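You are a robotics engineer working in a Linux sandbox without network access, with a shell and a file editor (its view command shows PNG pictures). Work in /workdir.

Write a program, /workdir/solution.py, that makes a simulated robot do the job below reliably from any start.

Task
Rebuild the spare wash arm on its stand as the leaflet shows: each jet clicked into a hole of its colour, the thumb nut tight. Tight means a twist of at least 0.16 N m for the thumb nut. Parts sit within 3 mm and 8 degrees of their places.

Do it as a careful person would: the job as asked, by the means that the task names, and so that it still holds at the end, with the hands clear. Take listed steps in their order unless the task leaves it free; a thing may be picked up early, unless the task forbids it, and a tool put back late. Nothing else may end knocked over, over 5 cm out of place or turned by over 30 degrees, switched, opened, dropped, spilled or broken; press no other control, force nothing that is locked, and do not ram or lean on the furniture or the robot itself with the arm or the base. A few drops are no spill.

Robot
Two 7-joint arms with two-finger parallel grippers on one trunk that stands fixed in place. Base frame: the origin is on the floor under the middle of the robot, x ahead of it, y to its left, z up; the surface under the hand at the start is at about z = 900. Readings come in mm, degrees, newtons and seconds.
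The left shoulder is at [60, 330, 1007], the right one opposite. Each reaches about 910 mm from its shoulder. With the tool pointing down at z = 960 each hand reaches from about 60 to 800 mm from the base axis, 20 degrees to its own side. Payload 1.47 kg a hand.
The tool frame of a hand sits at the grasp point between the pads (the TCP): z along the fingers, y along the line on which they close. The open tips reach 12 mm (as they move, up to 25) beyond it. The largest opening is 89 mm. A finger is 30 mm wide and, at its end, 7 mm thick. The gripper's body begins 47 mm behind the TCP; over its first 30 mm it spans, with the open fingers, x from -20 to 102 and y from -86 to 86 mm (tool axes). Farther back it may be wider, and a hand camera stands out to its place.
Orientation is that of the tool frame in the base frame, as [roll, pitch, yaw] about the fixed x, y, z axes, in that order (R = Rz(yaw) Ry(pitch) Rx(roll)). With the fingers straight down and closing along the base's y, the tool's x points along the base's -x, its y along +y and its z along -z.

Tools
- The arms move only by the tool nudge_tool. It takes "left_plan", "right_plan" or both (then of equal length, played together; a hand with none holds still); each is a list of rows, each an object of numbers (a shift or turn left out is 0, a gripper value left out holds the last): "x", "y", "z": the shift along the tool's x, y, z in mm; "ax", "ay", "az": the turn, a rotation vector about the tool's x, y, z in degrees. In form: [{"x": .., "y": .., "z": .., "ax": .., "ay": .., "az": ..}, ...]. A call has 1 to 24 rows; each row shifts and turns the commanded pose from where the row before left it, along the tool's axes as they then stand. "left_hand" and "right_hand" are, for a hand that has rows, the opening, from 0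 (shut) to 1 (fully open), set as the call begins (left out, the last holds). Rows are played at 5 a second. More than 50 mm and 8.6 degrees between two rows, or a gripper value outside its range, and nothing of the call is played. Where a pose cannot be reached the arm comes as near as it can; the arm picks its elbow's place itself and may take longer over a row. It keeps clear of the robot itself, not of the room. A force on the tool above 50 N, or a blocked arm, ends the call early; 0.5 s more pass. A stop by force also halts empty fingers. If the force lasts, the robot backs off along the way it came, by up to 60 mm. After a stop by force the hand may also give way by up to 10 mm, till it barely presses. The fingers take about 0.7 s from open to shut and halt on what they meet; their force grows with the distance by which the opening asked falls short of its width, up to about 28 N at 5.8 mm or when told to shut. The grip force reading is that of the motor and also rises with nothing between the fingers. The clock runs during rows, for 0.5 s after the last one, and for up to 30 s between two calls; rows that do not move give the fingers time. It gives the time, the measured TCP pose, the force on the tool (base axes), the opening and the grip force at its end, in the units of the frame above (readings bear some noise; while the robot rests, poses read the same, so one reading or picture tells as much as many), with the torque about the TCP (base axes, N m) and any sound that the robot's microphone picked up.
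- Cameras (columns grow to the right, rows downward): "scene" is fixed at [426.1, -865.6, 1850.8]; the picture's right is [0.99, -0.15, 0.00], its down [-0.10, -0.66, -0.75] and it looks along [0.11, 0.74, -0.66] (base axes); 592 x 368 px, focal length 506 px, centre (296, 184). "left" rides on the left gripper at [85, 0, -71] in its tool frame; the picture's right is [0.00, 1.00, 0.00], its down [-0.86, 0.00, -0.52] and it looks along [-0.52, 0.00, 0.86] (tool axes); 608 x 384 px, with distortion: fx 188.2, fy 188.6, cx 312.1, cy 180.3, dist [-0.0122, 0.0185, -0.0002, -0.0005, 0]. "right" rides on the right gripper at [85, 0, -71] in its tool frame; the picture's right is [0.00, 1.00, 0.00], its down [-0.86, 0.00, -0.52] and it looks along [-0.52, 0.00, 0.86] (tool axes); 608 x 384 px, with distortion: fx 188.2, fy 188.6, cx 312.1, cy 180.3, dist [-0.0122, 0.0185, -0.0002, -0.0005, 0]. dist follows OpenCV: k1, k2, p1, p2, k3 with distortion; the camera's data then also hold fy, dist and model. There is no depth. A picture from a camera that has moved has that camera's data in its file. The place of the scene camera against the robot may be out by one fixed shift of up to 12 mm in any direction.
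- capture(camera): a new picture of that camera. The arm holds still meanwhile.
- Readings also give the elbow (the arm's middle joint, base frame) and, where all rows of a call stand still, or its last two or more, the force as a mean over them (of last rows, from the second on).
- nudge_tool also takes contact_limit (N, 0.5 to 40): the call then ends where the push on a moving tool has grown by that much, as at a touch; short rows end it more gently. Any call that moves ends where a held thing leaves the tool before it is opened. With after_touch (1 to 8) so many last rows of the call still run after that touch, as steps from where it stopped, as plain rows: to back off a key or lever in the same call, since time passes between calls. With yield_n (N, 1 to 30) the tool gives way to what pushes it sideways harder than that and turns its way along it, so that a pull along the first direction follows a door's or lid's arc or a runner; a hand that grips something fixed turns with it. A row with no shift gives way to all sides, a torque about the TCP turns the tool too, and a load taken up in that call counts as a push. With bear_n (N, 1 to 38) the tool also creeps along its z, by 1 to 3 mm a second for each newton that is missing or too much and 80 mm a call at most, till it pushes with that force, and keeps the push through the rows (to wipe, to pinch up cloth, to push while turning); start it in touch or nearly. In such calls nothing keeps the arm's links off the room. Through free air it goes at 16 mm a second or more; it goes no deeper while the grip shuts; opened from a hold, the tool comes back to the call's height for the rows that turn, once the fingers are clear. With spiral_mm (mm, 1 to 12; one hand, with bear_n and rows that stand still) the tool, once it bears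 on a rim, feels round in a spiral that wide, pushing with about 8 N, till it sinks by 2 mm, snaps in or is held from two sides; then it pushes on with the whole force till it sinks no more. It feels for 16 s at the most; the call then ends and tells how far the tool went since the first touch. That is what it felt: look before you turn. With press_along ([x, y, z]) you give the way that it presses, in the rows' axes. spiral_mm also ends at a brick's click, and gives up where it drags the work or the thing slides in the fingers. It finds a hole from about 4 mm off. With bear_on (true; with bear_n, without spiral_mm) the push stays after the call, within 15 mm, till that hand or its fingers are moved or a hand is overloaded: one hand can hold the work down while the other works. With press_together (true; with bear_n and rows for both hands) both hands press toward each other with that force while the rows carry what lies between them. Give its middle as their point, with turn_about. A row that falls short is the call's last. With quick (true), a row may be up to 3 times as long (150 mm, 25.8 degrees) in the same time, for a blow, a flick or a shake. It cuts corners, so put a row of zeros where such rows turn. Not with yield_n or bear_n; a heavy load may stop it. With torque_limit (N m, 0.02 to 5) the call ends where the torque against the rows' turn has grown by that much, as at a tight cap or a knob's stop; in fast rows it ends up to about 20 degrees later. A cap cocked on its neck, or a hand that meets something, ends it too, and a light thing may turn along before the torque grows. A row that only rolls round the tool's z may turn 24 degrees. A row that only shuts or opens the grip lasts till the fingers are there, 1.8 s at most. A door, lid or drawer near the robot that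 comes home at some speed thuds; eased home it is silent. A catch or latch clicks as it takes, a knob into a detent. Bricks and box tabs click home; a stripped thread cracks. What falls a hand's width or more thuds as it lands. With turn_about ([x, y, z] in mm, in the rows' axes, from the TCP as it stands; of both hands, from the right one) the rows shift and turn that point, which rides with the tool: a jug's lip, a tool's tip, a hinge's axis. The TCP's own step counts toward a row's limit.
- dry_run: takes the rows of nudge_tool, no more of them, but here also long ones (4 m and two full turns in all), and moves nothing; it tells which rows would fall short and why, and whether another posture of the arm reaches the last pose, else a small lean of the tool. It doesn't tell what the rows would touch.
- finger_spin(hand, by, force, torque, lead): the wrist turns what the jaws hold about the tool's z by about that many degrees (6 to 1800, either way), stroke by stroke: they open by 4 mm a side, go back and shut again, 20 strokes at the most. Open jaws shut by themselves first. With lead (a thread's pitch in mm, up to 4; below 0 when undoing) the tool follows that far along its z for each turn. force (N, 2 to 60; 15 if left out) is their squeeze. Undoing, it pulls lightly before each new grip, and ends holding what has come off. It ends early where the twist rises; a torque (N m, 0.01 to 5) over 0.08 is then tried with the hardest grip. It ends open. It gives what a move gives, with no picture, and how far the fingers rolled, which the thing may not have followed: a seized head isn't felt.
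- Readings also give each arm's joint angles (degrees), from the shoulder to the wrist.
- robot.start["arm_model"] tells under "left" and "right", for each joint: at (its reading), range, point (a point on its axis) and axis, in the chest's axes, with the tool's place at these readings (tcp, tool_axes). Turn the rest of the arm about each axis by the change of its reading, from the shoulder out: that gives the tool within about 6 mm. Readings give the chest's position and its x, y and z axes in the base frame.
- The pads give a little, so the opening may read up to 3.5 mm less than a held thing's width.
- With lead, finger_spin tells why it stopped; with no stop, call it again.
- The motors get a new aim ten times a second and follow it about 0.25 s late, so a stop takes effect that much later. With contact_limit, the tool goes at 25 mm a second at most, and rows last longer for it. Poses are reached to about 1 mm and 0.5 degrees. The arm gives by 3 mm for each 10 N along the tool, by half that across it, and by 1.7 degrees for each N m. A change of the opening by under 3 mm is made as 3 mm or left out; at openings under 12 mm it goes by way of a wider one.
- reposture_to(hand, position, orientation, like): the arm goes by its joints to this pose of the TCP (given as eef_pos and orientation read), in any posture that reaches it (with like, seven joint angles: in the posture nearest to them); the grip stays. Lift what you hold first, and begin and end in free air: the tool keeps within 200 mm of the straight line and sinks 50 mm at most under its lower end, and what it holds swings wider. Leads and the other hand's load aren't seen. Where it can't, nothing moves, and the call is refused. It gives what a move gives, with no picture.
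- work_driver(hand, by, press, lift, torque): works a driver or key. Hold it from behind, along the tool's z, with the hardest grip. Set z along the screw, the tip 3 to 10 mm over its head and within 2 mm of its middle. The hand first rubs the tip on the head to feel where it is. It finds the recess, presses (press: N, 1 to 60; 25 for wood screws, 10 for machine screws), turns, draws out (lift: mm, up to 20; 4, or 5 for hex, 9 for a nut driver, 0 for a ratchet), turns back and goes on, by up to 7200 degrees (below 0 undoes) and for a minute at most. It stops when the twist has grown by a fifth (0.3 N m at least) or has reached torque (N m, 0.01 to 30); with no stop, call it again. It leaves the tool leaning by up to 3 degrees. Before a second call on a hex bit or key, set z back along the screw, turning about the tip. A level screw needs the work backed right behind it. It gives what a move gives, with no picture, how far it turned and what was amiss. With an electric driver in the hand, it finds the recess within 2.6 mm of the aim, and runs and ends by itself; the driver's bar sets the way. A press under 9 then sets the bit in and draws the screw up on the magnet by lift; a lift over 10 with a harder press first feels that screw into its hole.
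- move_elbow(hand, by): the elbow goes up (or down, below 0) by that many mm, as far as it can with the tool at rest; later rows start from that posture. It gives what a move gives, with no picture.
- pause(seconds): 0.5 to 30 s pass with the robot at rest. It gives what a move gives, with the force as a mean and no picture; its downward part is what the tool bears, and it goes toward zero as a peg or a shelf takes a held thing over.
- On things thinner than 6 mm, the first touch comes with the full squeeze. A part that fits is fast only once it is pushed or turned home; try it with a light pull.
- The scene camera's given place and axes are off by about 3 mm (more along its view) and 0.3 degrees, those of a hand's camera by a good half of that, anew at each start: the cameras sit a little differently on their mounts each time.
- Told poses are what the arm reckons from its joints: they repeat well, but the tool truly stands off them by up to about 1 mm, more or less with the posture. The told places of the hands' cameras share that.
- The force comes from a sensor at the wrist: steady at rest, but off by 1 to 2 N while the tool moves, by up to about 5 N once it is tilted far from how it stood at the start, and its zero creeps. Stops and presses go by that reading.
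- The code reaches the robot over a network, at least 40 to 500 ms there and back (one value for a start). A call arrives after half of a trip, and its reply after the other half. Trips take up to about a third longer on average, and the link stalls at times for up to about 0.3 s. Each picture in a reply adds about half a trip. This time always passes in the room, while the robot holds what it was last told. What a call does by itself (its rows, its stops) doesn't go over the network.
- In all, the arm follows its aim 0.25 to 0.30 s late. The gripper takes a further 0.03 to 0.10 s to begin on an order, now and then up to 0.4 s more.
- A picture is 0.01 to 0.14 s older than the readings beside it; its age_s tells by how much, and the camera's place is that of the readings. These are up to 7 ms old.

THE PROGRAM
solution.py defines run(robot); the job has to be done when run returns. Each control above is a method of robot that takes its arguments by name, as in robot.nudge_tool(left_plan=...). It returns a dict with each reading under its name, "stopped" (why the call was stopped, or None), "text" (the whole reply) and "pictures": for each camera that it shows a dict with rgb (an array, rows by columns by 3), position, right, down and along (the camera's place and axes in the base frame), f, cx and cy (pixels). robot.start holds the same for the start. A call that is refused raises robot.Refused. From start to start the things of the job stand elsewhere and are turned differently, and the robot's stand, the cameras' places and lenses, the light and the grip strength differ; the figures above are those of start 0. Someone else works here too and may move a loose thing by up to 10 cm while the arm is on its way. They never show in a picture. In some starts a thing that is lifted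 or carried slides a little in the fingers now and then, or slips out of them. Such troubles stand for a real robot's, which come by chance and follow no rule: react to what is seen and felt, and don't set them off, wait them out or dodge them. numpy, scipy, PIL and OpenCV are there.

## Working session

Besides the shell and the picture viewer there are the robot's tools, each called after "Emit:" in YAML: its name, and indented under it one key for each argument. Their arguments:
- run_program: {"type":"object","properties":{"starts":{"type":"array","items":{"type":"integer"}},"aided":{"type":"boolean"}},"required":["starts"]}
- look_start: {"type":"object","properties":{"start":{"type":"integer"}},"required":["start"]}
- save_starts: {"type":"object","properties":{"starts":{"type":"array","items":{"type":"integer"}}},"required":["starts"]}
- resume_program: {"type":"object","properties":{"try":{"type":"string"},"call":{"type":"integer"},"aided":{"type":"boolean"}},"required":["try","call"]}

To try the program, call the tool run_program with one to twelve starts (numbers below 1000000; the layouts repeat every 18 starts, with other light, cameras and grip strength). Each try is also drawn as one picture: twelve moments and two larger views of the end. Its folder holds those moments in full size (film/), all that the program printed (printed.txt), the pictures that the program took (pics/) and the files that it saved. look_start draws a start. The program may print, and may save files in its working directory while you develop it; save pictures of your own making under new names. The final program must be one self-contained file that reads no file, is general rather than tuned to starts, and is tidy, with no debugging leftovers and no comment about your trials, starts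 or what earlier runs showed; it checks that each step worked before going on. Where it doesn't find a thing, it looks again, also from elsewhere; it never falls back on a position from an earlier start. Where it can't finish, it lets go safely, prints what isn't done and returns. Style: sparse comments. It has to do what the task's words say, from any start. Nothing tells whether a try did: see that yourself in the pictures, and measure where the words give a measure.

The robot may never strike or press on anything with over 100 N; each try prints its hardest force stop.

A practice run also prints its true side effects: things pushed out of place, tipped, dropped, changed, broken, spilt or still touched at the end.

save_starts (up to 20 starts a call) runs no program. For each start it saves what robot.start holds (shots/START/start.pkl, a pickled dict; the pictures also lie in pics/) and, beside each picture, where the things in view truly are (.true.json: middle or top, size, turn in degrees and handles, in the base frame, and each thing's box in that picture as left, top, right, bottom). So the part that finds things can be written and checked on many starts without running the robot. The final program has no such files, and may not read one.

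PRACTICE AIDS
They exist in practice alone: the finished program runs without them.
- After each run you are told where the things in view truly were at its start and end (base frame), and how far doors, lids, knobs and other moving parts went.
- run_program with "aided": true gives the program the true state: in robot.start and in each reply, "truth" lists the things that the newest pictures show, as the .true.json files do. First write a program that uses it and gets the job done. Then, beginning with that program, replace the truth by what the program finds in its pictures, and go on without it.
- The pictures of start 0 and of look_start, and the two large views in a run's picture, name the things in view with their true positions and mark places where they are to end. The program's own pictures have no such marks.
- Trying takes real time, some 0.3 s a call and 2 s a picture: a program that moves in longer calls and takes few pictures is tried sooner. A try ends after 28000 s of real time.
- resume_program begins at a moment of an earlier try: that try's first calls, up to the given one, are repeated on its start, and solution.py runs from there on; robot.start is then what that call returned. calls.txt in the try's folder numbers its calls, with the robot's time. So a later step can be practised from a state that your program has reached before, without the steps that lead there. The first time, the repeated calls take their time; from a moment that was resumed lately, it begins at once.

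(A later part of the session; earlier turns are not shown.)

```bash
cd /workdir && sed -n 321,600p src/e_job.py
```

```text
        return max(range(70, 121, 2), key=worth)

    def plan_part(self, part, foot):
        """A grasp, and the yaw at which that grasp puts the part on the spindle."""
        hand, scene = self.left, self.scene
        balls = gripper_balls(2 * part.radius + 16)
        over, seat = scene.stand + (SPINDLE_TOP + 12) * UP, scene.stand + (part.seat + 10) * UP
        swings = sorted(range(-120, 121, 15), key=abs)
        if part is ARM:
            yaws = [scene.bar.angle + flip + skew for flip in (0, 180) for skew in (0, -15, 15)]
            spin = self.roomy_angle([jet for jet in scene.jets if not jet.racked]) - scene.bar.angle
        else:
            yaws = [hand.bearing(foot) + swing for swing in swings]

        def cost(option):
            lean, yaw = option
            skew = abs(wrap(yaw - scene.bar.angle, 180)) if part is ARM else 0
            return (lean / 8 + abs(wrap(yaw - hand.bearing(foot))) / 40 + skew / 5
                    + scene.overreach(holding_pose(part, foot, yaw, lean)) / 25)

        for slack, (lean, yaw) in product((4, 1), sorted(product((0, 10, 20, 30, 40), yaws), key=cost)):
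            grasp = holding_pose(part, foot, yaw, lean)
            above = grasp[0] + (part.thick + 22) * UP, grasp[1]
            if scene.clearance(between(above, grasp, 12), balls, part, slack).min() < .5:
                continue
            ends = [yaw + spin, yaw + spin + 180] if part is ARM else [hand.bearing(over) + s for s in swings[:5]]
            ends = [end for end in ends if hand.chain.in_reach(*holding_pose(part, over + 12 * UP, end, lean))]
            there = ends and scene.route(hand, self.state(hand), above, balls)
            if not there or not hand.chain.in_reach(*grasp):
                continue
            for end in ends:
                top, bottom = holding_pose(part, over, end, lean), holding_pose(part, seat, end, lean)
                carried = scene.route(hand, there[1], top, balls, part)
                rest = between(top, bottom)
                if part is NUT:
                    rest += [turned(bottom, seat, a) for a in [*range(0, 60, 8), *range(48, -60, -8)]]
                if carried and hand.chain.follow(carried[1][1], rest, scene.table) is not None:
                    return yaw, lean, end

    def see_part(self, part):
        """The part's foot in a new picture, if it is still about where it was."""
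        scene, view = self.scene, self.left.look()
        if part is ARM:
            found = refine_bar([view], scene.hole(0), scene.bar.angle)
            if found and abs(found[1] - scene.bar.angle) < 4:
                scene.bar = Box(*found, BAR_HALF)
                return at(found[0], scene.table)
            return None
        top = centre_part(view, part, scene.parts[part], 8)
        if top is not None:
            scene.parts[part] = top
            return top - part.height * UP

    def search_part(self, part):
        views = []
        for places in (SURVEY, WIDER_SURVEY):
            views += self.survey(self.left, places)
            found = ARM in self.scene.mounted or self.find_arm(views)
            self.list_parts(views)
            if found if part is ARM else part in self.scene.parts:
                return
        raise Trouble(f'the {part.name} is not found')

    def pick_part(self, part):
        """Lift the part; gives the pose over the spindle and its foot in the tool frame, or None."""
        hand, scene = self.left, self.scene
        if part is not ARM and part not in scene.parts:
            return None
        foot = at(scene.bar.centre, scene.table) if part is ARM else scene.parts[part] - part.height * UP
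        plan = self.plan_part(part, foot)
        if not plan:
            self.unwind(hand)
            plan = self.plan_part(part, foot)
        if not plan:
            raise Trouble(f'the {part.name} cannot be reached')
        yaw, lean, end = plan
        note('plan', part.name, wrap(yaw), lean, wrap(end))  #D
        point, axes = holding_pose(part, foot, yaw, lean)
        self.travel(hand, point + (part.thick + 22) * UP, axes, 2 * part.radius + 16)
        foot = self.see_part(part)
        if foot is None:
            return None
        truth(part.name, foot)  #D
        point = holding_pose(part, foot, yaw, lean)[0]
        hand.settle(point + (part.thick + 4) * UP, axes, .7, contact_limit=5)
        blocked = hand.feel(point, axes) and hand.point[2] > point[2] + 3
        if not blocked:
            hand.settle(point, axes, .6, contact_limit=5)
            hand.grip(0)
        if blocked or abs(hand.opening + 1.5 - 2 * part.radius) > 4.5:
            note('missed', blocked, hand.opening)  #D
            hand.grip(2 * part.radius + 16)
            hand.rise(point[2] + part.thick + 25)
            return None
        held = (foot - hand.point) @ hand.axes * [1, 0, 1]
        if part is ARM:
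            hand.carry([scene.bar.point((s, 0), scene.table + 16) for s in range(-180, 181, 15)], 18)
            self.arm_in_hand = heading(scene.bar.angle) @ hand.axes
            scene.bar = Box((-999, 0), 0, BAR_HALF)
        else:
            hand.carry([foot + part.height / 2 * UP, *(foot + 6 * UP + (part.radius - 6) * circle(6))],
                       max(7, part.height / 2))
            del scene.parts[part]
        hand.rise(point[2] + part.thick + 24)
        self.check_hold(hand)
        return tool(end, lean), held

    def check_in_hand(self, view, part, held):
        """Where the part's foot now is in the tool frame."""
        foot = view.tcp + view.axes @ held
        seen = held_part(view, part, foot + part.height * UP)
        seen = None if seen is None else seen - part.height * UP
        note('in hand', part.name, None if seen is None else seen - foot)  #D
        return held if seen is None else (seen - view.tcp) @ view.axes

    def put_on(self, part, axes, held):
        """Lower the held part over the spindle; tells whether it went down."""
        hand, scene = self.left, self.scene

        def place(height):
            return scene.stand + height * UP - axes @ held

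        def height():
            return (hand.point + hand.axes @ held)[2] - scene.table

        for _ in range(2):
            if part is ARM:
                self.travel(hand, place(SPINDLE_TOP + 25) - [100, 0, 0], axes)
            else:
                self.travel(hand, place(SPINDLE_TOP + 12), axes)
            view = hand.look()
            if self.stand_stays(view):
                break
            self.centre_stand(hand)
        held = self.check_in_hand(view, part, held)
        truth(part.name, view.tcp + view.axes @ held, foot=True)  #D
        goal, enough = {RING: (50, 56), ARM: (42, 75), BUSH: (56, 92), ROSE: (85, 95), NUT: (108, 117)}[part]
        self.travel(hand, place(SPINDLE_TOP + 12), axes)
        hand.settle(place(SPINDLE_TOP + 3), axes, contact_limit=4)
        for _ in range(4):
            landed = hand.feel(at(hand.point, place(goal)[2]), axes)
            note('lowered', part.name, landed, height(), hand.read('contact_force'))  #D
            self.check_hold(hand)
            if height() < enough:
                if (part is ARM or not landed) and not self.feel_spindle():
                    break
                scene.stand = at(.4 * scene.stand + .6 * (hand.point + hand.axes @ held), scene.table)
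                return True
            hand.play([{}] * 3, bear_n=10, spiral_mm=4, press_along=(-hand.axes[2]).tolist())
            note('spiral', height(), hand.point + hand.axes @ held - scene.stand)  #D
        hand.rise(place(SPINDLE_TOP + 15)[2])
        return False

    def feel_spindle(self):
        """Centre the held part by touch; tells whether the spindle is in its bore."""
        hand = self.left
        hand.move(hand.point + 2 * UP)
        for way in (np.cross(UP, hand.axes[:, 1]), hand.axes[:, 1]):
            start, ends = hand.point, []
            for side in (1, -1):
                if not hand.feel(start + 11 * side * way, force=2.5, stride=.8):
                    hand.move(start)
                    return False
                ends.append(hand.point)
                hand.move(start)
            note('spindle', ends[0] - start, ends[1] - start)  #D
            hand.settle(at(np.mean(ends, 0), start[2]), within=.6)
        hand.move(hand.point - 2 * UP)
        return True

    def mount(self, part):
        hand, scene = self.left, self.scene
        for _ in range(6):
            try:
                hold = self.pick_part(part)
                for _ in range(3 if hold else 0):
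                    if self.put_on(part, *hold):
                        return self.finish_part(part, hold[1])
                    self.centre_stand(hand)
                if hold:
                    raise Trouble(f'the {part.name} does not go on the spindle')
            except Slipped:
                note('SLIPPED', part.name)  #D
            self.search_part(part)
        raise Trouble(f'the {part.name} cannot be picked up')

    def finish_part(self, part, held):
        hand, scene = self.left, self.scene
        if part is NUT:
            self.screw_down(held)
        if part is ARM:
            angle = azimuth(hand.axes @ self.arm_in_hand) % 180
            scene.bar = Box(scene.stand, angle, BAR_HALF)
        hand.grip(2 * part.radius + 14)
        if part is BUSH:
            self.press_bush()
        scene.mounted.append(part)
        hand.rise(scene.table + SPINDLE_TOP + 42)

    def press_bush(self):
        """Press the flange home with a fingertip on each side of the spindle."""
        hand, scene = self.left, self.scene
        axes, seated = hand.axes, scene.table + BUSH.seat + BUSH.height
        corner = axes @ [-15 * min(1, abs(axes[2, 0]) / .1), 0, reach(20)]
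        hand.rise(hand.point[2] + BUSH.thick + 4)
        hand.settle(at(scene.stand, hand.point[2]) - corner * [1, 1, 0], axes, 1, opening=20, contact_limit=4)
        hand.grip(20)
        for limit in (30, 42):
            hand.feel(at(hand.point, seated - corner[2] - 2))
            lowest = self.bear([hand], limit, lambda: False)[0][0]
            note('bush top', lowest[2] + corner[2] - seated)  #D
            if -4 < lowest[2] + corner[2] - seated < 1.8:
                return
        raise Trouble('the hub bush does not go home')

    def twist(self, centre):
        """Torque that the nut takes, in N m."""
        hand = self.left
        return hand.read('ft_torque')[2] + np.cross(hand.point - centre, hand.read('contact_force'))[2] / 1000

    def swing(self, centre, sense, step, most, drop=0., **options):
        """Turn the hand about the spindle as far as the arm comfortably goes; gives the angle and any stop."""
        hand = self.left
        upright = hand.axes[2, 2] < -.997
        step = step if upright else min(step, 8)
        poses, joints = [hand.pose], hand.read('joint angles')
        for angle in np.arange(step, most + 1, step):
            pose = turned(hand.pose, centre, sense * angle, drop * angle / 360)
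            joints = hand.chain.follow(joints, [pose], self.scene.table)
            if joints is None or hand.chain.margin(joints) < 12 and angle > 30:
                break
            poses.append(pose)
        rows = [{'az': float(-sense * step), 'z': drop * step / 360}] * (len(poses) - 1) if upright else rows_of(poses)
        stop = hand.play(rows, **options)
        planned = step * len(rows)
        short = sense * azimuth((poses[-1][1] @ hand.axes.T)[:, 0]) % 360
        return planned - (short if short <= planned + 5 and stop else 0), stop

    def tighten(self, centre):
        """Twist slowly with a fresh grip; tells whether the nut is tight."""
        hand = self.left
        hand.grip(2 * NUT.radius + 10)
        self.swing(centre, 1, 8, 32)
        hand.play([{}] * 2)
        rest = self.twist(centre)
        hand.grip(0)
        for _ in range(14):
            hand.play(rows_of([hand.pose, turned(hand.pose, centre, -2.5)]) + [{}] * 2)
            note('twist', round(self.twist(centre) - rest, 3))  #D
            if self.twist(centre) - rest > .27:
                return True
        return False

    def screw_down(self, held):
        hand, scene = self.left, self.scene
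        foot = hand.point + hand.axes @ held
        lean, start, done = np.degrees(np.arcsin(hand.axes[2, 0])), foot[2], 0
        seat = scene.table + NUT.seat
        while done < 10 * 360:
            far = start - PITCH * (done + 320) / 360 > seat + 1.5
            angle, stop = self.swing(foot, -1, 23 if far else 10, 322, PITCH, torque_limit=.12)
            done += max(angle, 20)
            note('stroke', angle, done, stop, hand.read('ft_torque'), hand.read('contact_force'))  #D
            if stop and self.tighten(foot):
                if done < 3 * 360:
                    raise Trouble('the thumb nut binds before it is down')
                return
            hand.grip(2 * NUT.radius + 10)
            self.swing(foot, 1, 23, 322)
            foot[2] = max(start - PITCH * done / 360, seat)
            hand.settle(*holding_pose(NUT, foot, azimuth(hand.axes[:, 0]), round(lean / 10) * 10), .7)
            hand.grip(0)
            if abs(hand.opening + 1.5 - 2 * NUT.radius) > 4.5:
                hand.grip(50)
                hand.rise(scene.table + SPINDLE_TOP + 42)
                raise Slipped('the thumb nut has come off')
        raise Trouble('the thumb nut does not get tight')
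```

```bash
cd /workdir && sed -n 1,280p src/f_jets.py
```

```text
Hold = namedtuple('Hold', 'head axis')
Grasp = namedtuple('Grasp', 'point axes centre width')
JET_WIDTH, JET_LENGTH, JET_PLAY, JET_RELEASE = 18, 25, 10, 25
FINGERTIP = reach(JET_WIDTH)
PAD_SPOTS = np.array(list(product(np.arange(-12.5, 13, 1.25), [0], FINGERTIP - np.arange(1.6, 8.6, .8))))
ROCK = np.radians(3.5)


def plumb(lean):
    """The downward direction in the frame of a tool with that lean."""
    return -tool(0, lean)[2]


def lean_of(down):
    return float(np.degrees(np.arctan2(-down[0], down[2])))


def overhang(heads, down):
    """How far the fingers reach below a point between them."""
    return 15 * abs(down[0]) + FINGERTIP * down[2] - heads @ down


def laying_lean(axis):
    """The lean at which a held jet lies about level."""
    return 0. if abs(axis[1]) > .5 else float(np.clip(wrap(lean_of(axis) - 90, 180), -30, 55))


def pad_margin(points):
    return np.minimum(15 - abs(points[..., 0]), FINGERTIP - points[..., 2])


def head_grasps(jet, direct):
    """Ways across the head, to set the jet in a hole or else to lay it down, with a worth for each pad spot."""
    side = unit(np.cross(jet.axis, UP + [1e-3, 0, 0]))
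    frame = np.array([np.cross(jet.axis, side), side, -jet.axis]).T
    for lean in (15, 30, 45, 60, 70, 75, 80, 85) if direct else (*range(-135, -29, 15), *range(45, 151, 15)):
        line = PAD_SPOTS[:, None] + np.linspace(-3.8, HEAD, 8)[:, None] * plumb(lean)
        worth = np.clip(pad_margin(line) / 3.5, 0, 1).mean(1)
        if direct:
            below = overhang(PAD_SPOTS, plumb(lean))
            worth = np.where(below > 11, 0, worth - .02 * np.maximum(below - 7.5, 0) - abs(lean - 35) / 250)
        else:
            worth -= .015 * np.maximum(overhang(PAD_SPOTS, plumb(laying_lean(plumb(lean)))) - 9, 0)
        for roll in range(0, 360, 15):
            yield Grasp(None, frame @ tool(roll, lean), jet.head, JET_WIDTH), worth


def lengthwise_grasps(jet):
    """Ways from end to end, or across a slanting head's edges, for a jet whose sides are hemmed in."""
    level, slope = unit(at(jet.axis, 0)), abs(jet.axis[2])
    for flip, lean in product((-90, 90), (0, -15, 15, -30, 30)):
        axes = tool(azimuth(level) + flip, lean)
        if slope < .4:
            for tilt in (np.degrees(np.cross(level, jet.axis)), np.zeros(3))[:1 + (0 < slope < .25)]:
                yield (Grasp(None, turn(tilt) @ axes, jet.head + (TIP - HEAD) / 2 * jet.axis, JET_LENGTH),
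                       .8 * np.clip((pad_margin(PAD_SPOTS) + 1) / 6, 0, 1))
        elif slope < .95:
            yield Grasp(None, axes, jet.head, JET_WIDTH + 4), .6 * np.clip(pad_margin(PAD_SPOTS) / 6, 0, 1)


def held_blob(view, colour, head, scene):
    """The pixels of a held jet; between the fingers its side is often too dark to show colour."""
    blob = Blob(view, colour, head, 27)
    slot = abs((blob.eye + blob.rays * norm(head - blob.eye) - view.tcp) @ view.axes[:, 1]) < 7
    level = view.rgb.max(2)[blob.where]
    backdrop = np.percentile(level[slot & (blob.cover < .2)], 60)
    cap = cv2.morphologyEx(view.cover(colour), cv2.MORPH_CLOSE, np.ones((9, 9), np.uint8))[blob.where]
    dark = np.clip((.8 - level / backdrop) / .35, 0, 1) * (cap < blob.cover + .3)
    if scene.block is not None:
        for z in (scene.table, scene.table + TRAY_RIM):
            slot &= abs(scene.block.outside(blob.level(z)) - 10) > 17
    blob.weight = blob.weight * np.where(dark > blob.cover + .2, .6 * slot, 1)
    blob.cover = np.maximum(blob.cover, dark)
    for z in (scene.bar_top - BAR_TOP, scene.bar_top, scene.bar_top + 14):
        blob.ignore(scene.bar.outside(blob.level(z)) < 0)
    return blob


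def held_jet(view, colour, hold, scene):
    """The jet's present seat in the fingers, where it may have slid."""
    head, axis = view.tcp + view.axes @ hold.head, view.axes @ hold.axis
    blobs = [held_blob(view, colour, head, scene)]
    fits = [fit_jet(blobs, lambda p: (head + view.axes @ p, axis), -slid * view.axes[2], [1., 1.5, 1.])
            for slid in (0, 3, 6, 9)]
    score, seen, _ = max(fits, key=lambda fit: fit[0] - .01 * norm(fit[1] - head))
    note('in hand', score, (seen - head) @ view.axes, 0)  #D
    truth('jet', seen, axis=axis)  #D
    return Hold((seen - view.tcp) @ view.axes, hold.axis) if score > .55 else hold


class JetFinder(Hub):
    """Keeping track of the mounted arm and the jets."""

    def seated_jet(self, view, offset, play=5):
        """The head of a jet that the picture shows upright in that hole, or None."""
        head = self.scene.hole(offset) + (HEAD + 1) * UP
        blob = Blob(view, HOLES[offset], head, 17 + play)
        blob.ignore((view.free[blob.where] < 1) & (blob.cover < .5))
        bodies = JET_BODIES[0], ((HEAD, 12), (HEAD + 1, 12))
        score, seen, _ = fit_jet([blob], lambda p: (at(p, head[2]), -UP), head[:2], .3, bodies)
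        note('sits', offset, score, seen - head)  #D
        return seen if score > .62 and apart(seen, head) < play else None

    def sits(self, view, offset):
        return bool(view and self.see_bar(view)) and self.seated_jet(view, offset) is not None

    def search_jets(self, colour):
        """Survey the bench again, further afield and under the arm until a jet of that colour shows."""
        scene = self.scene
        views = [self.find_bar_again(self.use(self.right))]
        for hand, places, swing in ((self.right, SURVEY, 0), (self.right, WIDER_SURVEY, 0),
                                    (self.right, SURVEY, 1), (self.left, SURVEY, 0), (self.left, WIDER_SURVEY, 0)):
            if swing:
                self.turn_bar(76 if scene.bar.angle > 96 else 116)
                views = []
            views += self.survey(hand, places)
            self.list_jets(views)
            if any(jet.colour == colour for jet in scene.jets):
                return
        raise Trouble(f'no {colour} jet is found')

    def study(self, hand, jet):
        """Measure a loose jet from close by; tells whether it is still there."""
        scene, views = self.scene, []
        for angle in (0, 180, 270, 90, 225, 315):
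            eye = jet.head + 70 * heading(angle) + 170 * UP
            sight = jet.head + np.linspace(.22, .45, 4)[:, None] * (eye - jet.head)
            if len(views) < 2 and scene.bar.outside(sight).min() > 14:
                views += filter(None, [self.overlook(hand, eye)])
        seen = views and self.measure_jet(views, jet.colour, jet.head)
        if not seen or norm(seen.head - jet.head) > 22:
            return False
        jet.head, jet.axis, jet.racked = seen.head, seen.axis, seen.racked
        truth('jet', jet.head, axis=jet.axis)  #D
        return True

    def see_jet(self, view, jet):
        """Correct the jet's place from a picture taken just over it; tells whether it is still there."""
        blob = Blob(view, jet.colour, jet.head + 3 * jet.axis)
        blob.ignore((view.free[blob.where] < 1) & (blob.cover < .5))
        if self.scene.block is not None and self.scene.block.outside(jet.head) > 0:
            blob.ignore((self.scene.block.outside(blob.level(self.scene.table + BLOCK_TOP)) < 0) & (blob.cover < .5))
        score, head, axis = fit_jet([blob], lambda p: (jet.head + [*p[:2], 0], turn(5 * p[2] * UP) @ jet.axis),
                                    np.zeros(3), [.2, .2, 1.5], JET_BODIES[:1] if jet.racked else JET_BODIES)
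        note('over jet', score, head - jet.head)  #D
        if score < .6 or apart(head, jet.head) > 6:
            return False
        jet.head, jet.axis = head, axis
        truth('jet', jet.head, axis=jet.axis)  #D
        return True

    def turn_bar(self, angle):
        """Swing the mounted arm with a finger on each side of it."""
        hand, scene = self.use(self.left), self.scene
        self.find_bar_again(hand)
        for offset, flip in product((115, 155, 75), (180, 0)):
            axes = tool(scene.bar.angle + flip)
            point = scene.hole(offset) + (reach(50) - 12) * UP
            if self.try_travel(hand, point + 45 * UP, axes, 50):
                break
        else:
            raise Trouble('the arm cannot be turned')
        hand.feel(point)
        hand.grip(2 * BAR_HALF[1] + 5)
        steps = np.linspace(0, angle - scene.bar.angle, int(abs(angle - scene.bar.angle) / 2) + 2)
        hand.play(rows_of([turned(hand.pose, scene.stand, step) for step in steps]) + [{}] * 4, contact_limit=5)
        scene.bar = Box(scene.stand, (azimuth(hand.axes[:, 0])) % 180, BAR_HALF)
        hand.grip(50)
        hand.rise(point[2] + 45)
        self.find_bar_again(hand)


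class JetPlanner(JetFinder):
    """Choosing how to take a jet and how to bring it to a hole."""

    def __init__(self, robot):
        super().__init__(robot)
        self.tried = []

    def ranked(self, hand, jet, options, daring):
        """The grasps that keep the gripper clear of everything, best first; daring ones may brush a rim."""
        scene, queue = self.scene, []
        tried = [axes for head, axes in self.tried if norm(head - jet.head) < 8]
        for index, (grasp, worth) in enumerate(options):
            axes = grasp.axes
            if axes[2, 2] < -.45 and abs(axes[2, 1]) < .55 and hand.chain.in_reach(jet.head, axes):
                wring = wrap(azimuth(np.cross(UP, axes[:, 1])) - hand.bearing(jet.head))
                cost = (wring / 200) ** 2 + abs(axes[2, 1]) + scene.overreach((jet.head, axes)) / 100
                cost += .3 * sum(np.trace(axes.T @ other) > 2.85 for other in tried)
                heappush(queue, (cost - worth.max(), index, grasp, worth))
        while queue:
            cost, index, grasp, worth = heappop(queue)
            if grasp.point is not None:
                yield grasp
                continue
            good = np.flatnonzero(worth > .3)
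            poses = [(grasp.centre - grasp.axes @ spot, grasp.axes) for spot in PAD_SPOTS[good]]
            balls = np.r_[gripper_balls(grasp.width + JET_PLAY), gripper_balls(grasp.width)[:40]]
            if poses and (clear := scene.clearance(poses, balls, jet, 1.5 - daring / 2) > .5 - daring).any():
                left = np.where(clear, worth[good] - .3 * (scene.clearance(poses, balls, jet, 3.5) < .5), -9)
                grasp = grasp._replace(point=poses[left.argmax()][0])
                heappush(queue, (cost + worth.max() - left.max(), index, grasp, worth))

    def first_feasible(self, hand, jet, options, then, daring=0):
        """The best grasp that the arm can reach and for which then(state, hold) finds a sequel."""
        scene = self.scene
        for grasp in islice(self.ranked(hand, jet, options, daring), 40):
            above = grasp.point + 30 * UP, grasp.axes
            there = scene.route(hand, self.state(hand), above, gripper_balls(grasp.width + JET_PLAY))
            if there and hand.chain.follow(there[1][1], [(grasp.point, grasp.axes)], scene.table) is not None:
                if then(there[1], Hold((jet.head - grasp.point) @ grasp.axes, jet.axis @ grasp.axes)):
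                    note('grasp', jet.colour, jet.head, grasp.width, 'yaw', azimuth(np.cross(UP, grasp.axes[:, 1])), 'lean', lean_of(-grasp.axes[2]), lean_of(jet.axis @ grasp.axes), (jet.head - grasp.point) @ grasp.axes)  #D
                    return grasp

    def look_pose(self, hole, axes, hold):
        """A pose from which the camera sees the hole just past the fingertips."""
        point = hole + 38 * UP - axes @ hold.head
        eye, corner = point + axes @ CAMERA, point + axes @ [15, 0, FINGERTIP]
        sighted = eye + (corner - eye) * (eye[2] - hole[2]) / (eye[2] - corner[2])
        return point + hole - sighted - 20 * unit(at(axes[:, 0] + axes[:, 2], 0)), axes

    def plan_insertion(self, hand, state, hold, offsets):
        """A free hole and the tool's axes for setting the held jet in it."""
        scene, lean = self.scene, lean_of(hold.axis)
        balls, square = gripper_balls(JET_RELEASE), scene.bar.angle - 90
        seated = max(HEAD, overhang(hold.head, hold.axis)) + 1
        for offset in sorted(offsets, key=lambda o: o * -hand.out):
            hole = scene.hole(offset)
            for yaw in sorted(square + np.arange(-75, 76, 15), key=lambda y: abs(y - square) + .8 * abs(y - hand.bearing(hole))):
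                axes = tool(yaw, lean)
                look, over, low, sunk = [self.look_pose(hole, axes, hold)] + [
                    (hole + height * UP - axes @ hold.head, axes) for height in (38, seated, seated - abs(offset) * ROCK - 2)]
                if (not hand.chain.in_reach(over[0] + 10 * UP, axes) or scene.overreach(over) > 10
                        or scene.clearance([*between(look, over, 12), low], balls, slack=3).min() < .5
                        or scene.clearance([sunk], gripper_balls(JET_WIDTH), ARM)[0] < 4):
                    continue
                there = scene.route(hand, state, look, balls)
                if there and hand.chain.follow(there[1][1], [*between(look, over), sunk], scene.table) is not None:
                    return offset, yaw

    def plan_laying(self, hand, state, hold):
        """The pose that lays the held jet on a free spot, its stem toward the robot."""
        scene, lean = self.scene, laying_lean(hold.axis)
        balls = gripper_balls(JET_LENGTH + JET_PLAY)
        height = max(9, overhang(hold.head, plumb(lean)))
        for spot in self.free_spots(hand, (390, 420, 450, 480), range(0, 360 * hand.out, 30 * hand.out))[:8]:
            def cost(yaw):
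                again = azimuth(tool(yaw, lean) @ -hold.axis)
                return wrap(yaw - hand.bearing(spot)) ** 2 + 2 * wrap(again - hand.bearing(spot)) ** 2

            for yaw in sorted(range(-180, 180, 15), key=cost)[:8]:
                axes = tool(yaw, lean)
                low = spot + (height + 1) * UP - axes @ hold.head, axes
                there = scene.clearance([low], balls, slack=8)[0] > .5 and scene.route(hand, state, (low[0] + 25 * UP, axes), balls)
                if there and hand.chain.follow(there[1][1], [low], scene.table) is not None:
                    return low


class Job(JetPlanner):
    """Setting the jets and pressing them home."""

    def __init__(self, robot):
        super().__init__(robot)
        self.clicked, self.misses, self.borne = set(), [], []

    def take(self, hand, jet, grasp):
        """Lift the jet; gives its seat in the fingers, or None."""
        axes, opening, planned = grasp.axes, grasp.width + JET_PLAY, jet.head
        self.tried.append((jet.head, axes))
        self.travel(hand, grasp.point + 30 * UP, axes, opening)
        if not self.see_jet(hand.look(), jet):
            return None
        point = grasp.point + jet.head - planned
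        hand.settle(point + 14 * UP, axes, .5, contact_limit=3)
        blocked = hand.feel(point, axes, 3, 3) and hand.point[2] > point[2] + 2
        if not blocked:
            hand.settle(point, axes, .5, contact_limit=3)
            hand.grip(0)
```

```bash
cd /workdir && sed -n 281,545p src/f_jets.py; cat src/z_dev.py src/x_test.py
```

```text
        note('took', blocked, hand.point - point, hand.opening, hand.read('contact_force'))  #D
        if blocked or abs(hand.opening + 1.5 - grasp.width) > (3.5 if grasp.width == JET_WIDTH else 12):
            hand.grip(opening)
            hand.rise(point[2] + 30)
            return None
        head = (jet.head - hand.point) @ hand.axes
        head[1] = (planned - grasp.centre) @ axes[:, 1]
        hold = Hold(head, jet.axis @ axes)
        hand.carry([jet.head, jet.head + 10 * jet.axis], 9)
        self.scene.jets.remove(jet)
        hand.rise(point[2] + 32)
        self.check_hold(hand)
        return hold

    def lay_down(self, hand, colour, hold):
        plan = self.plan_laying(hand, self.state(hand), hold)
        if not plan:
            self.unwind(hand)
            plan = self.plan_laying(hand, self.state(hand), hold)
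        if not plan:
            raise Trouble('there is no room to lay a jet down')
        point, axes = plan
        self.travel(hand, point + 25 * UP, axes)
        hand.feel(point - 4 * UP, axes, 3, 3)
        self.scene.jets.append(Jet(colour, at(hand.point + axes @ hold.head, self.scene.table + 9), axes @ hold.axis))
        hand.grip(hand.opening + 14)
        hand.rise(point[2] + 40)

    def relocate(self, hand, jet, daring=0):
        """Lay an awkward jet where it is easy to take; tells whether there was a way to try."""
        grasps = [*head_grasps(jet, False), *lengthwise_grasps(jet)]
        grasp = self.first_feasible(hand, jet, grasps, lambda *held: self.plan_laying(hand, *held), daring)
        hold = grasp and self.take(hand, jet, grasp)
        if hold:
            self.lay_down(hand, jet.colour, hold)
        elif grasp:
            self.lose(jet)
        return bool(grasp)

    def lose(self, jet):
        note('LOST', jet.colour, jet.head)  #D
        self.misses.append(jet.head)
        self.search_jets(jet.colour)

    def sight_hole(self, hand, colour, hold, offset, yaw):
        """See the held jet and its hole in one picture."""
        for _ in range(3):
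            self.travel(hand, *self.look_pose(self.scene.hole(offset), tool(yaw, lean_of(hold.axis)), hold))
            view, expected = hand.look(), self.scene.hole(offset)
            hold = held_jet(view, colour, hold, self.scene)
            found = self.see_bar(view, view.tcp + view.axes @ hold.head)
            if not found:
                self.find_bar_again(hand)
            elif apart(self.scene.hole(offset), expected) < 10:
                hole = found[0] + offset * found[1]
                ring = colour_ring(view, hole, colour, 3)
                note('hole', offset, hole, None if ring is None else ring - hole)  #D
                return hold, hole if ring is None else ring
        raise Trouble(f'a {colour} hole is not seen')

    def insert(self, hand, colour, hold, offsets):
        """Set the held jet in one of these holes, or lay it down again."""
        for ahead in (0, 0, 2, -2):
            plan = overhang(hold.head, hold.axis) < 14 and self.plan_insertion(hand, self.state(hand), hold, offsets)
            if not plan:
                break
            offset, yaw = plan
            hold, hole = self.sight_hole(hand, colour, hold, offset, yaw)
            axes, sink = tool(yaw, lean_of(hold.axis)), abs(offset) * ROCK
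            seated = max(HEAD + 1, overhang(hold.head, hold.axis))
            base = hole - axes @ hold.head + ahead * heading(yaw)
            hand.move(base + 36 * UP, axes, 20, contact_limit=5)
            hand.settle(base + (TIP + 4) * UP, axes, .35, contact_limit=3)
            for force in (3, 6):
                hand.feel(base + (seated - sink - 3) * UP, axes, force, 2)
                self.check_hold(hand)
                height = hand.point[2] - base[2] + .05 * (abs(offset) - 45)
                note('insert', offset, 'yaw', yaw, 'seated', seated, height, hand.point - base, hand.read('contact_force'))  #D
                if height < seated + 1.5:
                    break
            if height < TIP - 3.5:
                return self.release(hand, hold, offset, base[2] + seated)
            hand.rise(base[2] + 38)
        self.lay_down(hand, colour, hold)

    def release(self, hand, hold, offset, level):
        scene, axes = self.scene, hand.axes
        hand.move(at(hand.point, level), stride=3)
        hand.grip(JET_RELEASE)
        scene.filled.add(offset)
        if self.link.snaps > len(self.clicked):
            self.clicked.add(offset)
        hand.rise(level + 30)
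        self.travel(hand, *self.look_pose(scene.hole(offset), axes, hold))
        if not self.sits(hand.look(), offset) and not self.inspect(hand, offset):
            scene.filled.remove(offset)
            raise Slipped('a jet did not stay in its hole')

    def inspect(self, hand, offset):
        """Look straight down on a hole; tells whether a jet sits in it."""
        self.find_bar_again(hand)
        return self.sits(self.overlook(hand, self.scene.hole(offset) + [-20, 0, 185]), offset)

    def drag(self, hand, jet):
        """Straddle a jet that lies against a rim and draw it into the open; tells whether there was a way."""
        scene, start = self.scene, at(jet.head, self.scene.table + TRAY_RIM + 1.5 + FINGERTIP)

        def room(angle, distance):
            return scene.room(start + distance * heading(angle), jet)

        for angle in sorted(range(0, 360, 15), key=lambda a: 15 * abs(heading(a) @ jet.axis) - room(a, 35) - room(a, 15)):
            for yaw in sorted((angle - 90, angle + 90), key=lambda y: abs(wrap(y - hand.bearing(start)))):
                axes, shift = tool(yaw), 35 * heading(angle)
                if (room(angle, 8) > room(angle, 0) + 2 and jet.head[2] < scene.table + 12
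                        and scene.clearance(between((start, axes), (start + shift, axes), 6), gripper_balls(28), jet, 1).min() > .5
                        and self.try_travel(hand, start + 30 * UP, axes, 28)):
                    note('drag', jet.colour, jet.head, angle)  #D
                    if not self.see_jet(hand.look(), jet):
                        self.lose(jet)
                        return True
                    hand.settle(at(jet.head, start[2] + 10), axes, contact_limit=3)
                    hand.feel(at(jet.head, start[2] - .5), axes, 3, 2)
                    hand.grip(JET_WIDTH + 2)
                    hand.feel(hand.point + shift, axes, 6, 3)
                    jet.head = at(hand.point, jet.head[2])
                    hand.grip(30)
                    hand.rise(start[2] + 30)
                    return True
        return False

    def make_room(self, hand, jet):
        """Free a jet that cannot be taken: turn the arm away, drag the jet out or move a neighbour."""
        scene = self.scene
        self.misses.append(jet.head)
        angle = self.roomy_angle([jet])
        if abs(angle - scene.bar.angle) > 6 and scene.bar.outside(jet.head) < 70:
            return self.turn_bar(angle)
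        if self.drag(hand, jet):
            return None
        for other in sorted((j for j in scene.jets if j is not jet and not j.racked), key=lambda j: norm(j.head - jet.head)):
            if norm(other.head - jet.head) < 60 and self.study(hand, other):
                if self.relocate(hand, other) or self.drag(hand, other):
                    return None
        if any(self.relocate(hand, jet, daring) for daring in (1, 2, 3)):
            return None
        if scene.bar.outside(jet.head) < 130:
            self.turn_bar(76 if scene.bar.angle > 96 else 116)
        self.unwind(self.use(hand))

    def bring_jet(self, colour, offsets):
        """One step toward a jet of this colour in one of these holes."""
        jets = [jet for jet in self.scene.jets if jet.colour == colour]
        if not jets:
            return self.search_jets(colour)
        jet = min(jets, key=lambda j: (sum(norm(j.head - miss) < 15 for miss in self.misses) // 2, j.racked))
        hand = self.use(self.left if jet.head[1] > 150 else self.right)
        if abs(hand.read('joint angles')[2]) > 25:
            self.unwind(hand)
        if not jet.racked and not self.study(hand, jet):
            return self.lose(jet)
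        grasp = self.first_feasible(hand, jet, head_grasps(jet, True),
                                    lambda state, hold: self.plan_insertion(hand, state, hold, offsets))
        if grasp:
            hold = self.take(hand, jet, grasp)
            return self.insert(hand, colour, hold, offsets) if hold else self.lose(jet)
        if jet.racked or not self.relocate(hand, jet):
            self.make_room(hand, jet)

    def hover(self, hand, offset):
        """Bring shut fingertips over a jet; gives the tool's height at which they meet it."""
        scene = self.scene
        head = scene.hole(offset) + (HEAD + 1) * UP
        for lean, swing in sorted(product((0, 10, 20, 30), range(-90, 91, 30)), key=lambda o: o[0] + abs(o[1]) / 10):
            axes = tool(hand.bearing(head) + swing, lean)
            point = head + HEAD * UP - axes @ [-15 * (lean > 0), 0, reach(0)]
            if (scene.clearance([(point - (abs(offset) * ROCK + 2) * UP, axes)], gripper_balls(0), ARM, 4)[0] > 3
                    and hand.chain.in_reach(point + 45 * UP, axes) and self.try_travel(hand, point + 30 * UP, axes, 0)):
                seen = self.seated_jet(hand.look(), offset, 10)
                return None if seen is None else (point + seen - head, axes)

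    def press(self, offsets):
        """Click these jets home; a pair is pressed at once so that the stand cannot tip."""
        hands = [self.left if offset > 0 else self.right for offset in offsets]
        if len(hands) == 1:
            self.use(hands[0])
        poses = [self.hover(hand, offset) for hand, offset in zip(hands, offsets)]
        if all(poses):
            for hand, (point, axes) in zip(hands, poses):
                hand.settle(point + 4 * UP, axes, .7, contact_limit=3)
            wanted = len(self.clicked.union(offsets))
            lowest, push = self.bear(hands, 44, lambda: self.link.snaps >= wanted)
            sunk = np.mean([point[2] - low[2] for low, (point, _) in zip(lowest, poses)])
            note('pressed', offsets, self.link.snaps, wanted, sunk)  #D
            for hand, (point, _) in zip(hands, poses):
                hand.rise(point[2] + 30)
            # A jet that is down and bears the whole push time after time is home, even unheard.
            self.borne += [offsets] * bool(push > 37 and -1 < sunk < 5 + abs(sum(offsets)) * ROCK)
            if self.link.snaps >= wanted or self.borne.count(offsets) > 2:
                self.link.snaps = wanted
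                return self.clicked.update(offsets)
        for hand, offset in zip(hands, offsets):
            if not self.inspect(self.use(hand), offset):
                self.scene.filled.remove(offset)

    def fit_jets(self, colour):
        holes = [offset for offset in HOLES if HOLES[offset] == colour]
        for _ in range(12 * len(holes)):
            empty = [offset for offset in holes if offset not in self.scene.filled]
            loose = [offset for offset in holes if offset not in self.clicked]
            try:
                if empty:
                    self.bring_jet(colour, empty)
                elif loose:
                    self.press(loose[:1] if colour == 'blue' else holes)
                else:
                    return
            except Slipped as slip:
                note('SLIPPED', slip)  #D
                self.search_jets(colour)
        raise Trouble(f'a {colour} jet does not go in')

    def rebuild(self):
        self.get_bearings()
        for part in (RING, ARM, BUSH, ROSE, NUT):
            dump(self)  #D
            self.mount(part)
        dump(self)  #D
        self.link.snaps = 0
        self.search_jets(COLOURS[0])
        for colour in COLOURS:
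            self.fit_jets(colour)
            dump(self)  #D

    def left_to_do(self):
        return ([part.name for part in (RING, ARM, BUSH, ROSE, NUT) if part not in self.scene.mounted]
                + [f'{colour} jet' for offset, colour in HOLES.items() if offset not in self.clicked])

    def stand_down(self, hand):
        """Put back what the hand holds, let go and withdraw."""
        if len(hand.load):
            point, axes = hand.origin
            on_spindle = apart(hand.point, self.scene.stand) < 30 and hand.point[2] < self.scene.table + SPINDLE_TOP + 22
            if not on_spindle:
                self.try_travel(hand, point + 40 * UP, axes)
                hand.feel(at(hand.point, self.scene.table + 10))
            hand.grip(hand.opening + 12)
        if norm(hand.point - hand.rest[0]) > 20:
            hand.rise(self.scene.table + 170)
            self.park(hand)


def run(robot):
    job = Job(robot)
    try:
        job.rebuild()
    except (Trouble, robot.Refused) as trouble:
        print(f'Stopped, as {trouble}. Not done: {", ".join(job.left_to_do())}.')
    for hand in (job.left, job.right):
        try:
            job.stand_down(hand)
        except (Trouble, robot.Refused) as trouble:
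            print(f'The {hand.side} hand is not parked: {trouble}.')

import pickle as _pk, time as _tm
np.set_printoptions(suppress=True, linewidth=220, precision=1)
_D = dict(n=0, k=0, link=None, t=0)
def _f(x):
    if isinstance(x, (float, np.floating)): return round(float(x), 2)
    if isinstance(x, np.ndarray): return str(x.round(1)).replace('  ', ' ')
    if isinstance(x, (list, tuple)): return '[' + ' '.join(str(_f(y)) for y in x) + ']'
    return x
def note(*a):
    line = ' '.join(['#%d t%.0f' % (_D['n'], _D['t']), *[str(_f(x)) for x in a]])
    open('log.txt', 'a').write(line + '\n')
    if str(a[0]).isupper(): print(line[:100], flush=True)
def trace(link, name, args, o):
    _D['n'] += 1; _D['link'] = link; _D['t'] = o.get('t', _D['t'])
    ex = [l[:90] for l in o['text'].split('\n') if l.startswith('heard')]
    st = o.get('stopped')
    if ex or (st and 'contact_limit' not in args and 'torque_limit' not in args): note('   >', name, (st or '')[:120], ex)
def keep(hand, pic):
    L = hand.link.last
    _pk.dump(dict(pic=pic, side=hand.side, fix=hand.fix.copy(), read={k: v for k, v in L.items() if k != 'pictures'}), open('p%03d.pkl' % _D['n'], 'wb'))
def _things(name): return [t for t in (_D['link'].last.get('truth') or []) if name in t['name']]
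def truth(name, p, foot=False, axis=None):
    name = {'wash arm': 'spare wash'}.get(name, name)
    T = _things(name)
    if not T: return
    t = min(T, key=lambda t: apart(t['centre'], p)); e = np.array(p[:2]) - t['centre'][:2]
    if axis is not None: note('   err', name, p + 6 * axis - t['centre'], 'tilt', round(np.degrees(np.arccos(np.clip(-axis[2], -1, 1)))), t['tilt'])
    else: note('   err', name, e, *(('dz', p[2] - t['foot_top_z'][0], 'tilt', t['tilt']) if foot else ()))
def dump(job):
    s = job.scene
    _pk.dump(dict(hands={h.side: (h.fix, h.table) for h in (job.left, job.right)}, stand=s.stand, filled=s.filled, mounted=[p.name for p in s.mounted],
                  boxes={k: b and (b.centre, b.angle, b.half) for k, b in dict(bar=s.bar, block=s.block, parts_tray=s.parts_tray).items()},
                  jets=[(j.colour, j.head, j.axis, j.racked) for j in s.jets], parts={p.name: v for p, v in s.parts.items()}, clicked=job.clicked,
                  start={k: job.link.robot.start[k] for k in ('arm_model', 'chest axes', 'chest position')}), open('state%d.pk' % _D['n'], 'wb'))
def restore(robot, path):
    d = _pk.load(open(path, 'rb')); robot.start.update(d['start']); job = Job(robot); s = job.scene
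    P = {p.name: p for p in (RING, ARM, BUSH, ROSE, NUT)}
    for h in (job.left, job.right): h.fix[:], h.table = d['hands'][h.side]
    s.stand, s.filled, s.mounted, job.clicked = d['stand'], d['filled'], [P[n] for n in d['mounted']], d['clicked']
    for k, b in d['boxes'].items(): setattr(s, k, b and Box(*b))
    s.jets = [Jet(*j) for j in d['jets']]; s.parts = {P[n]: v for n, v in d['parts'].items()}
    job.link.snaps = len(job.clicked)
    _D['n'] = int(path.split('state')[-1][:-3])
    return job

_run = run
def run(robot):
    if not RESUME:
        _run(robot)
        return note('END')
    job = restore(robot, RESUME)
    try:
        for part in (RING, ARM, BUSH, ROSE, NUT):
            if part not in job.scene.mounted:
                job.mount(part)
                dump(job)
        for colour in COLOURS:
            if not any(HOLES[o] == colour for o in job.clicked):
                if not job.scene.filled:
                    job.search_jets(colour)
                job.fit_jets(colour)
                dump(job)
    except Trouble as e:
        note('TROUBLE', e)
    for hand in (job.left, job.right):
        job.stand_down(hand)
    note('END')
```

```bash
cd /workdir && cat dev/ed1.py; cat > final.sh <<'EOF'
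#!/bin/bash
cd /workdir/src; cat a_base.py b_vis.py c_vis.py d_arm.py e_job.py f_jets.py | grep -v '#D$' > ../solution.py
cd ..; python3 -m py_compile solution.py && wc -l solution.py; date
EOF
chmod +x final.sh; cp -r src src_bak_018; for f in src/[a-f]_*.py; do grep -v '#D$' $f | awk -v f=$f 'length>120{print f": "length": "$0}'; done
```

```text
import re
def sub(f,a,b):
    s=open('/workdir/src/'+f).read()
    assert s.count(a)==1,(f,s.count(a),a[:80])
    open('/workdir/src/'+f,'w').write(s.replace(a,b))
def between_(f,a,b,new):
    s=open('/workdir/src/'+f).read()
    i=s.index(a); j=s.index(b,i)
    open('/workdir/src/'+f,'w').write(s[:i]+new+s[j:])
src/b_vis.py: 121:     fit = least_squares(lambda p: np.linalg.norm(edge - p[:2], axis=1) - p[2], [*guess[:2], BASE_RADIUS], loss='soft_l1')
src/f_jets.py: 129:             for yaw in sorted(square + np.arange(-75, 76, 15), key=lambda y: abs(y - square) + .8 * abs(y - hand.bearing(hole))):
src/f_jets.py: 126:                     (hole + height * UP - axes @ hold.head, axes) for height in (38, seated, seated - abs(offset) * ROCK - 2)]
src/f_jets.py: 132:                 there = scene.clearance([low], balls, slack=8)[0] > .5 and scene.route(hand, state, (low[0] + 25 * UP, axes), balls)
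src/f_jets.py: 122:         for angle in sorted(range(0, 360, 15), key=lambda a: 15 * abs(heading(a) @ jet.axis) - room(a, 35) - room(a, 15)):
src/f_jets.py: 131:                         and scene.clearance(between((start, axes), (start + shift, axes), 6), gripper_balls(28), jet, 1).min() > .5
src/f_jets.py: 125:         for other in sorted((j for j in scene.jets if j is not jet and not j.racked), key=lambda j: norm(j.head - jet.head)):
src/f_jets.py: 121:             on_spindle = apart(hand.point, self.scene.stand) < 30 and hand.point[2] < self.scene.table + SPINDLE_TOP + 22
```

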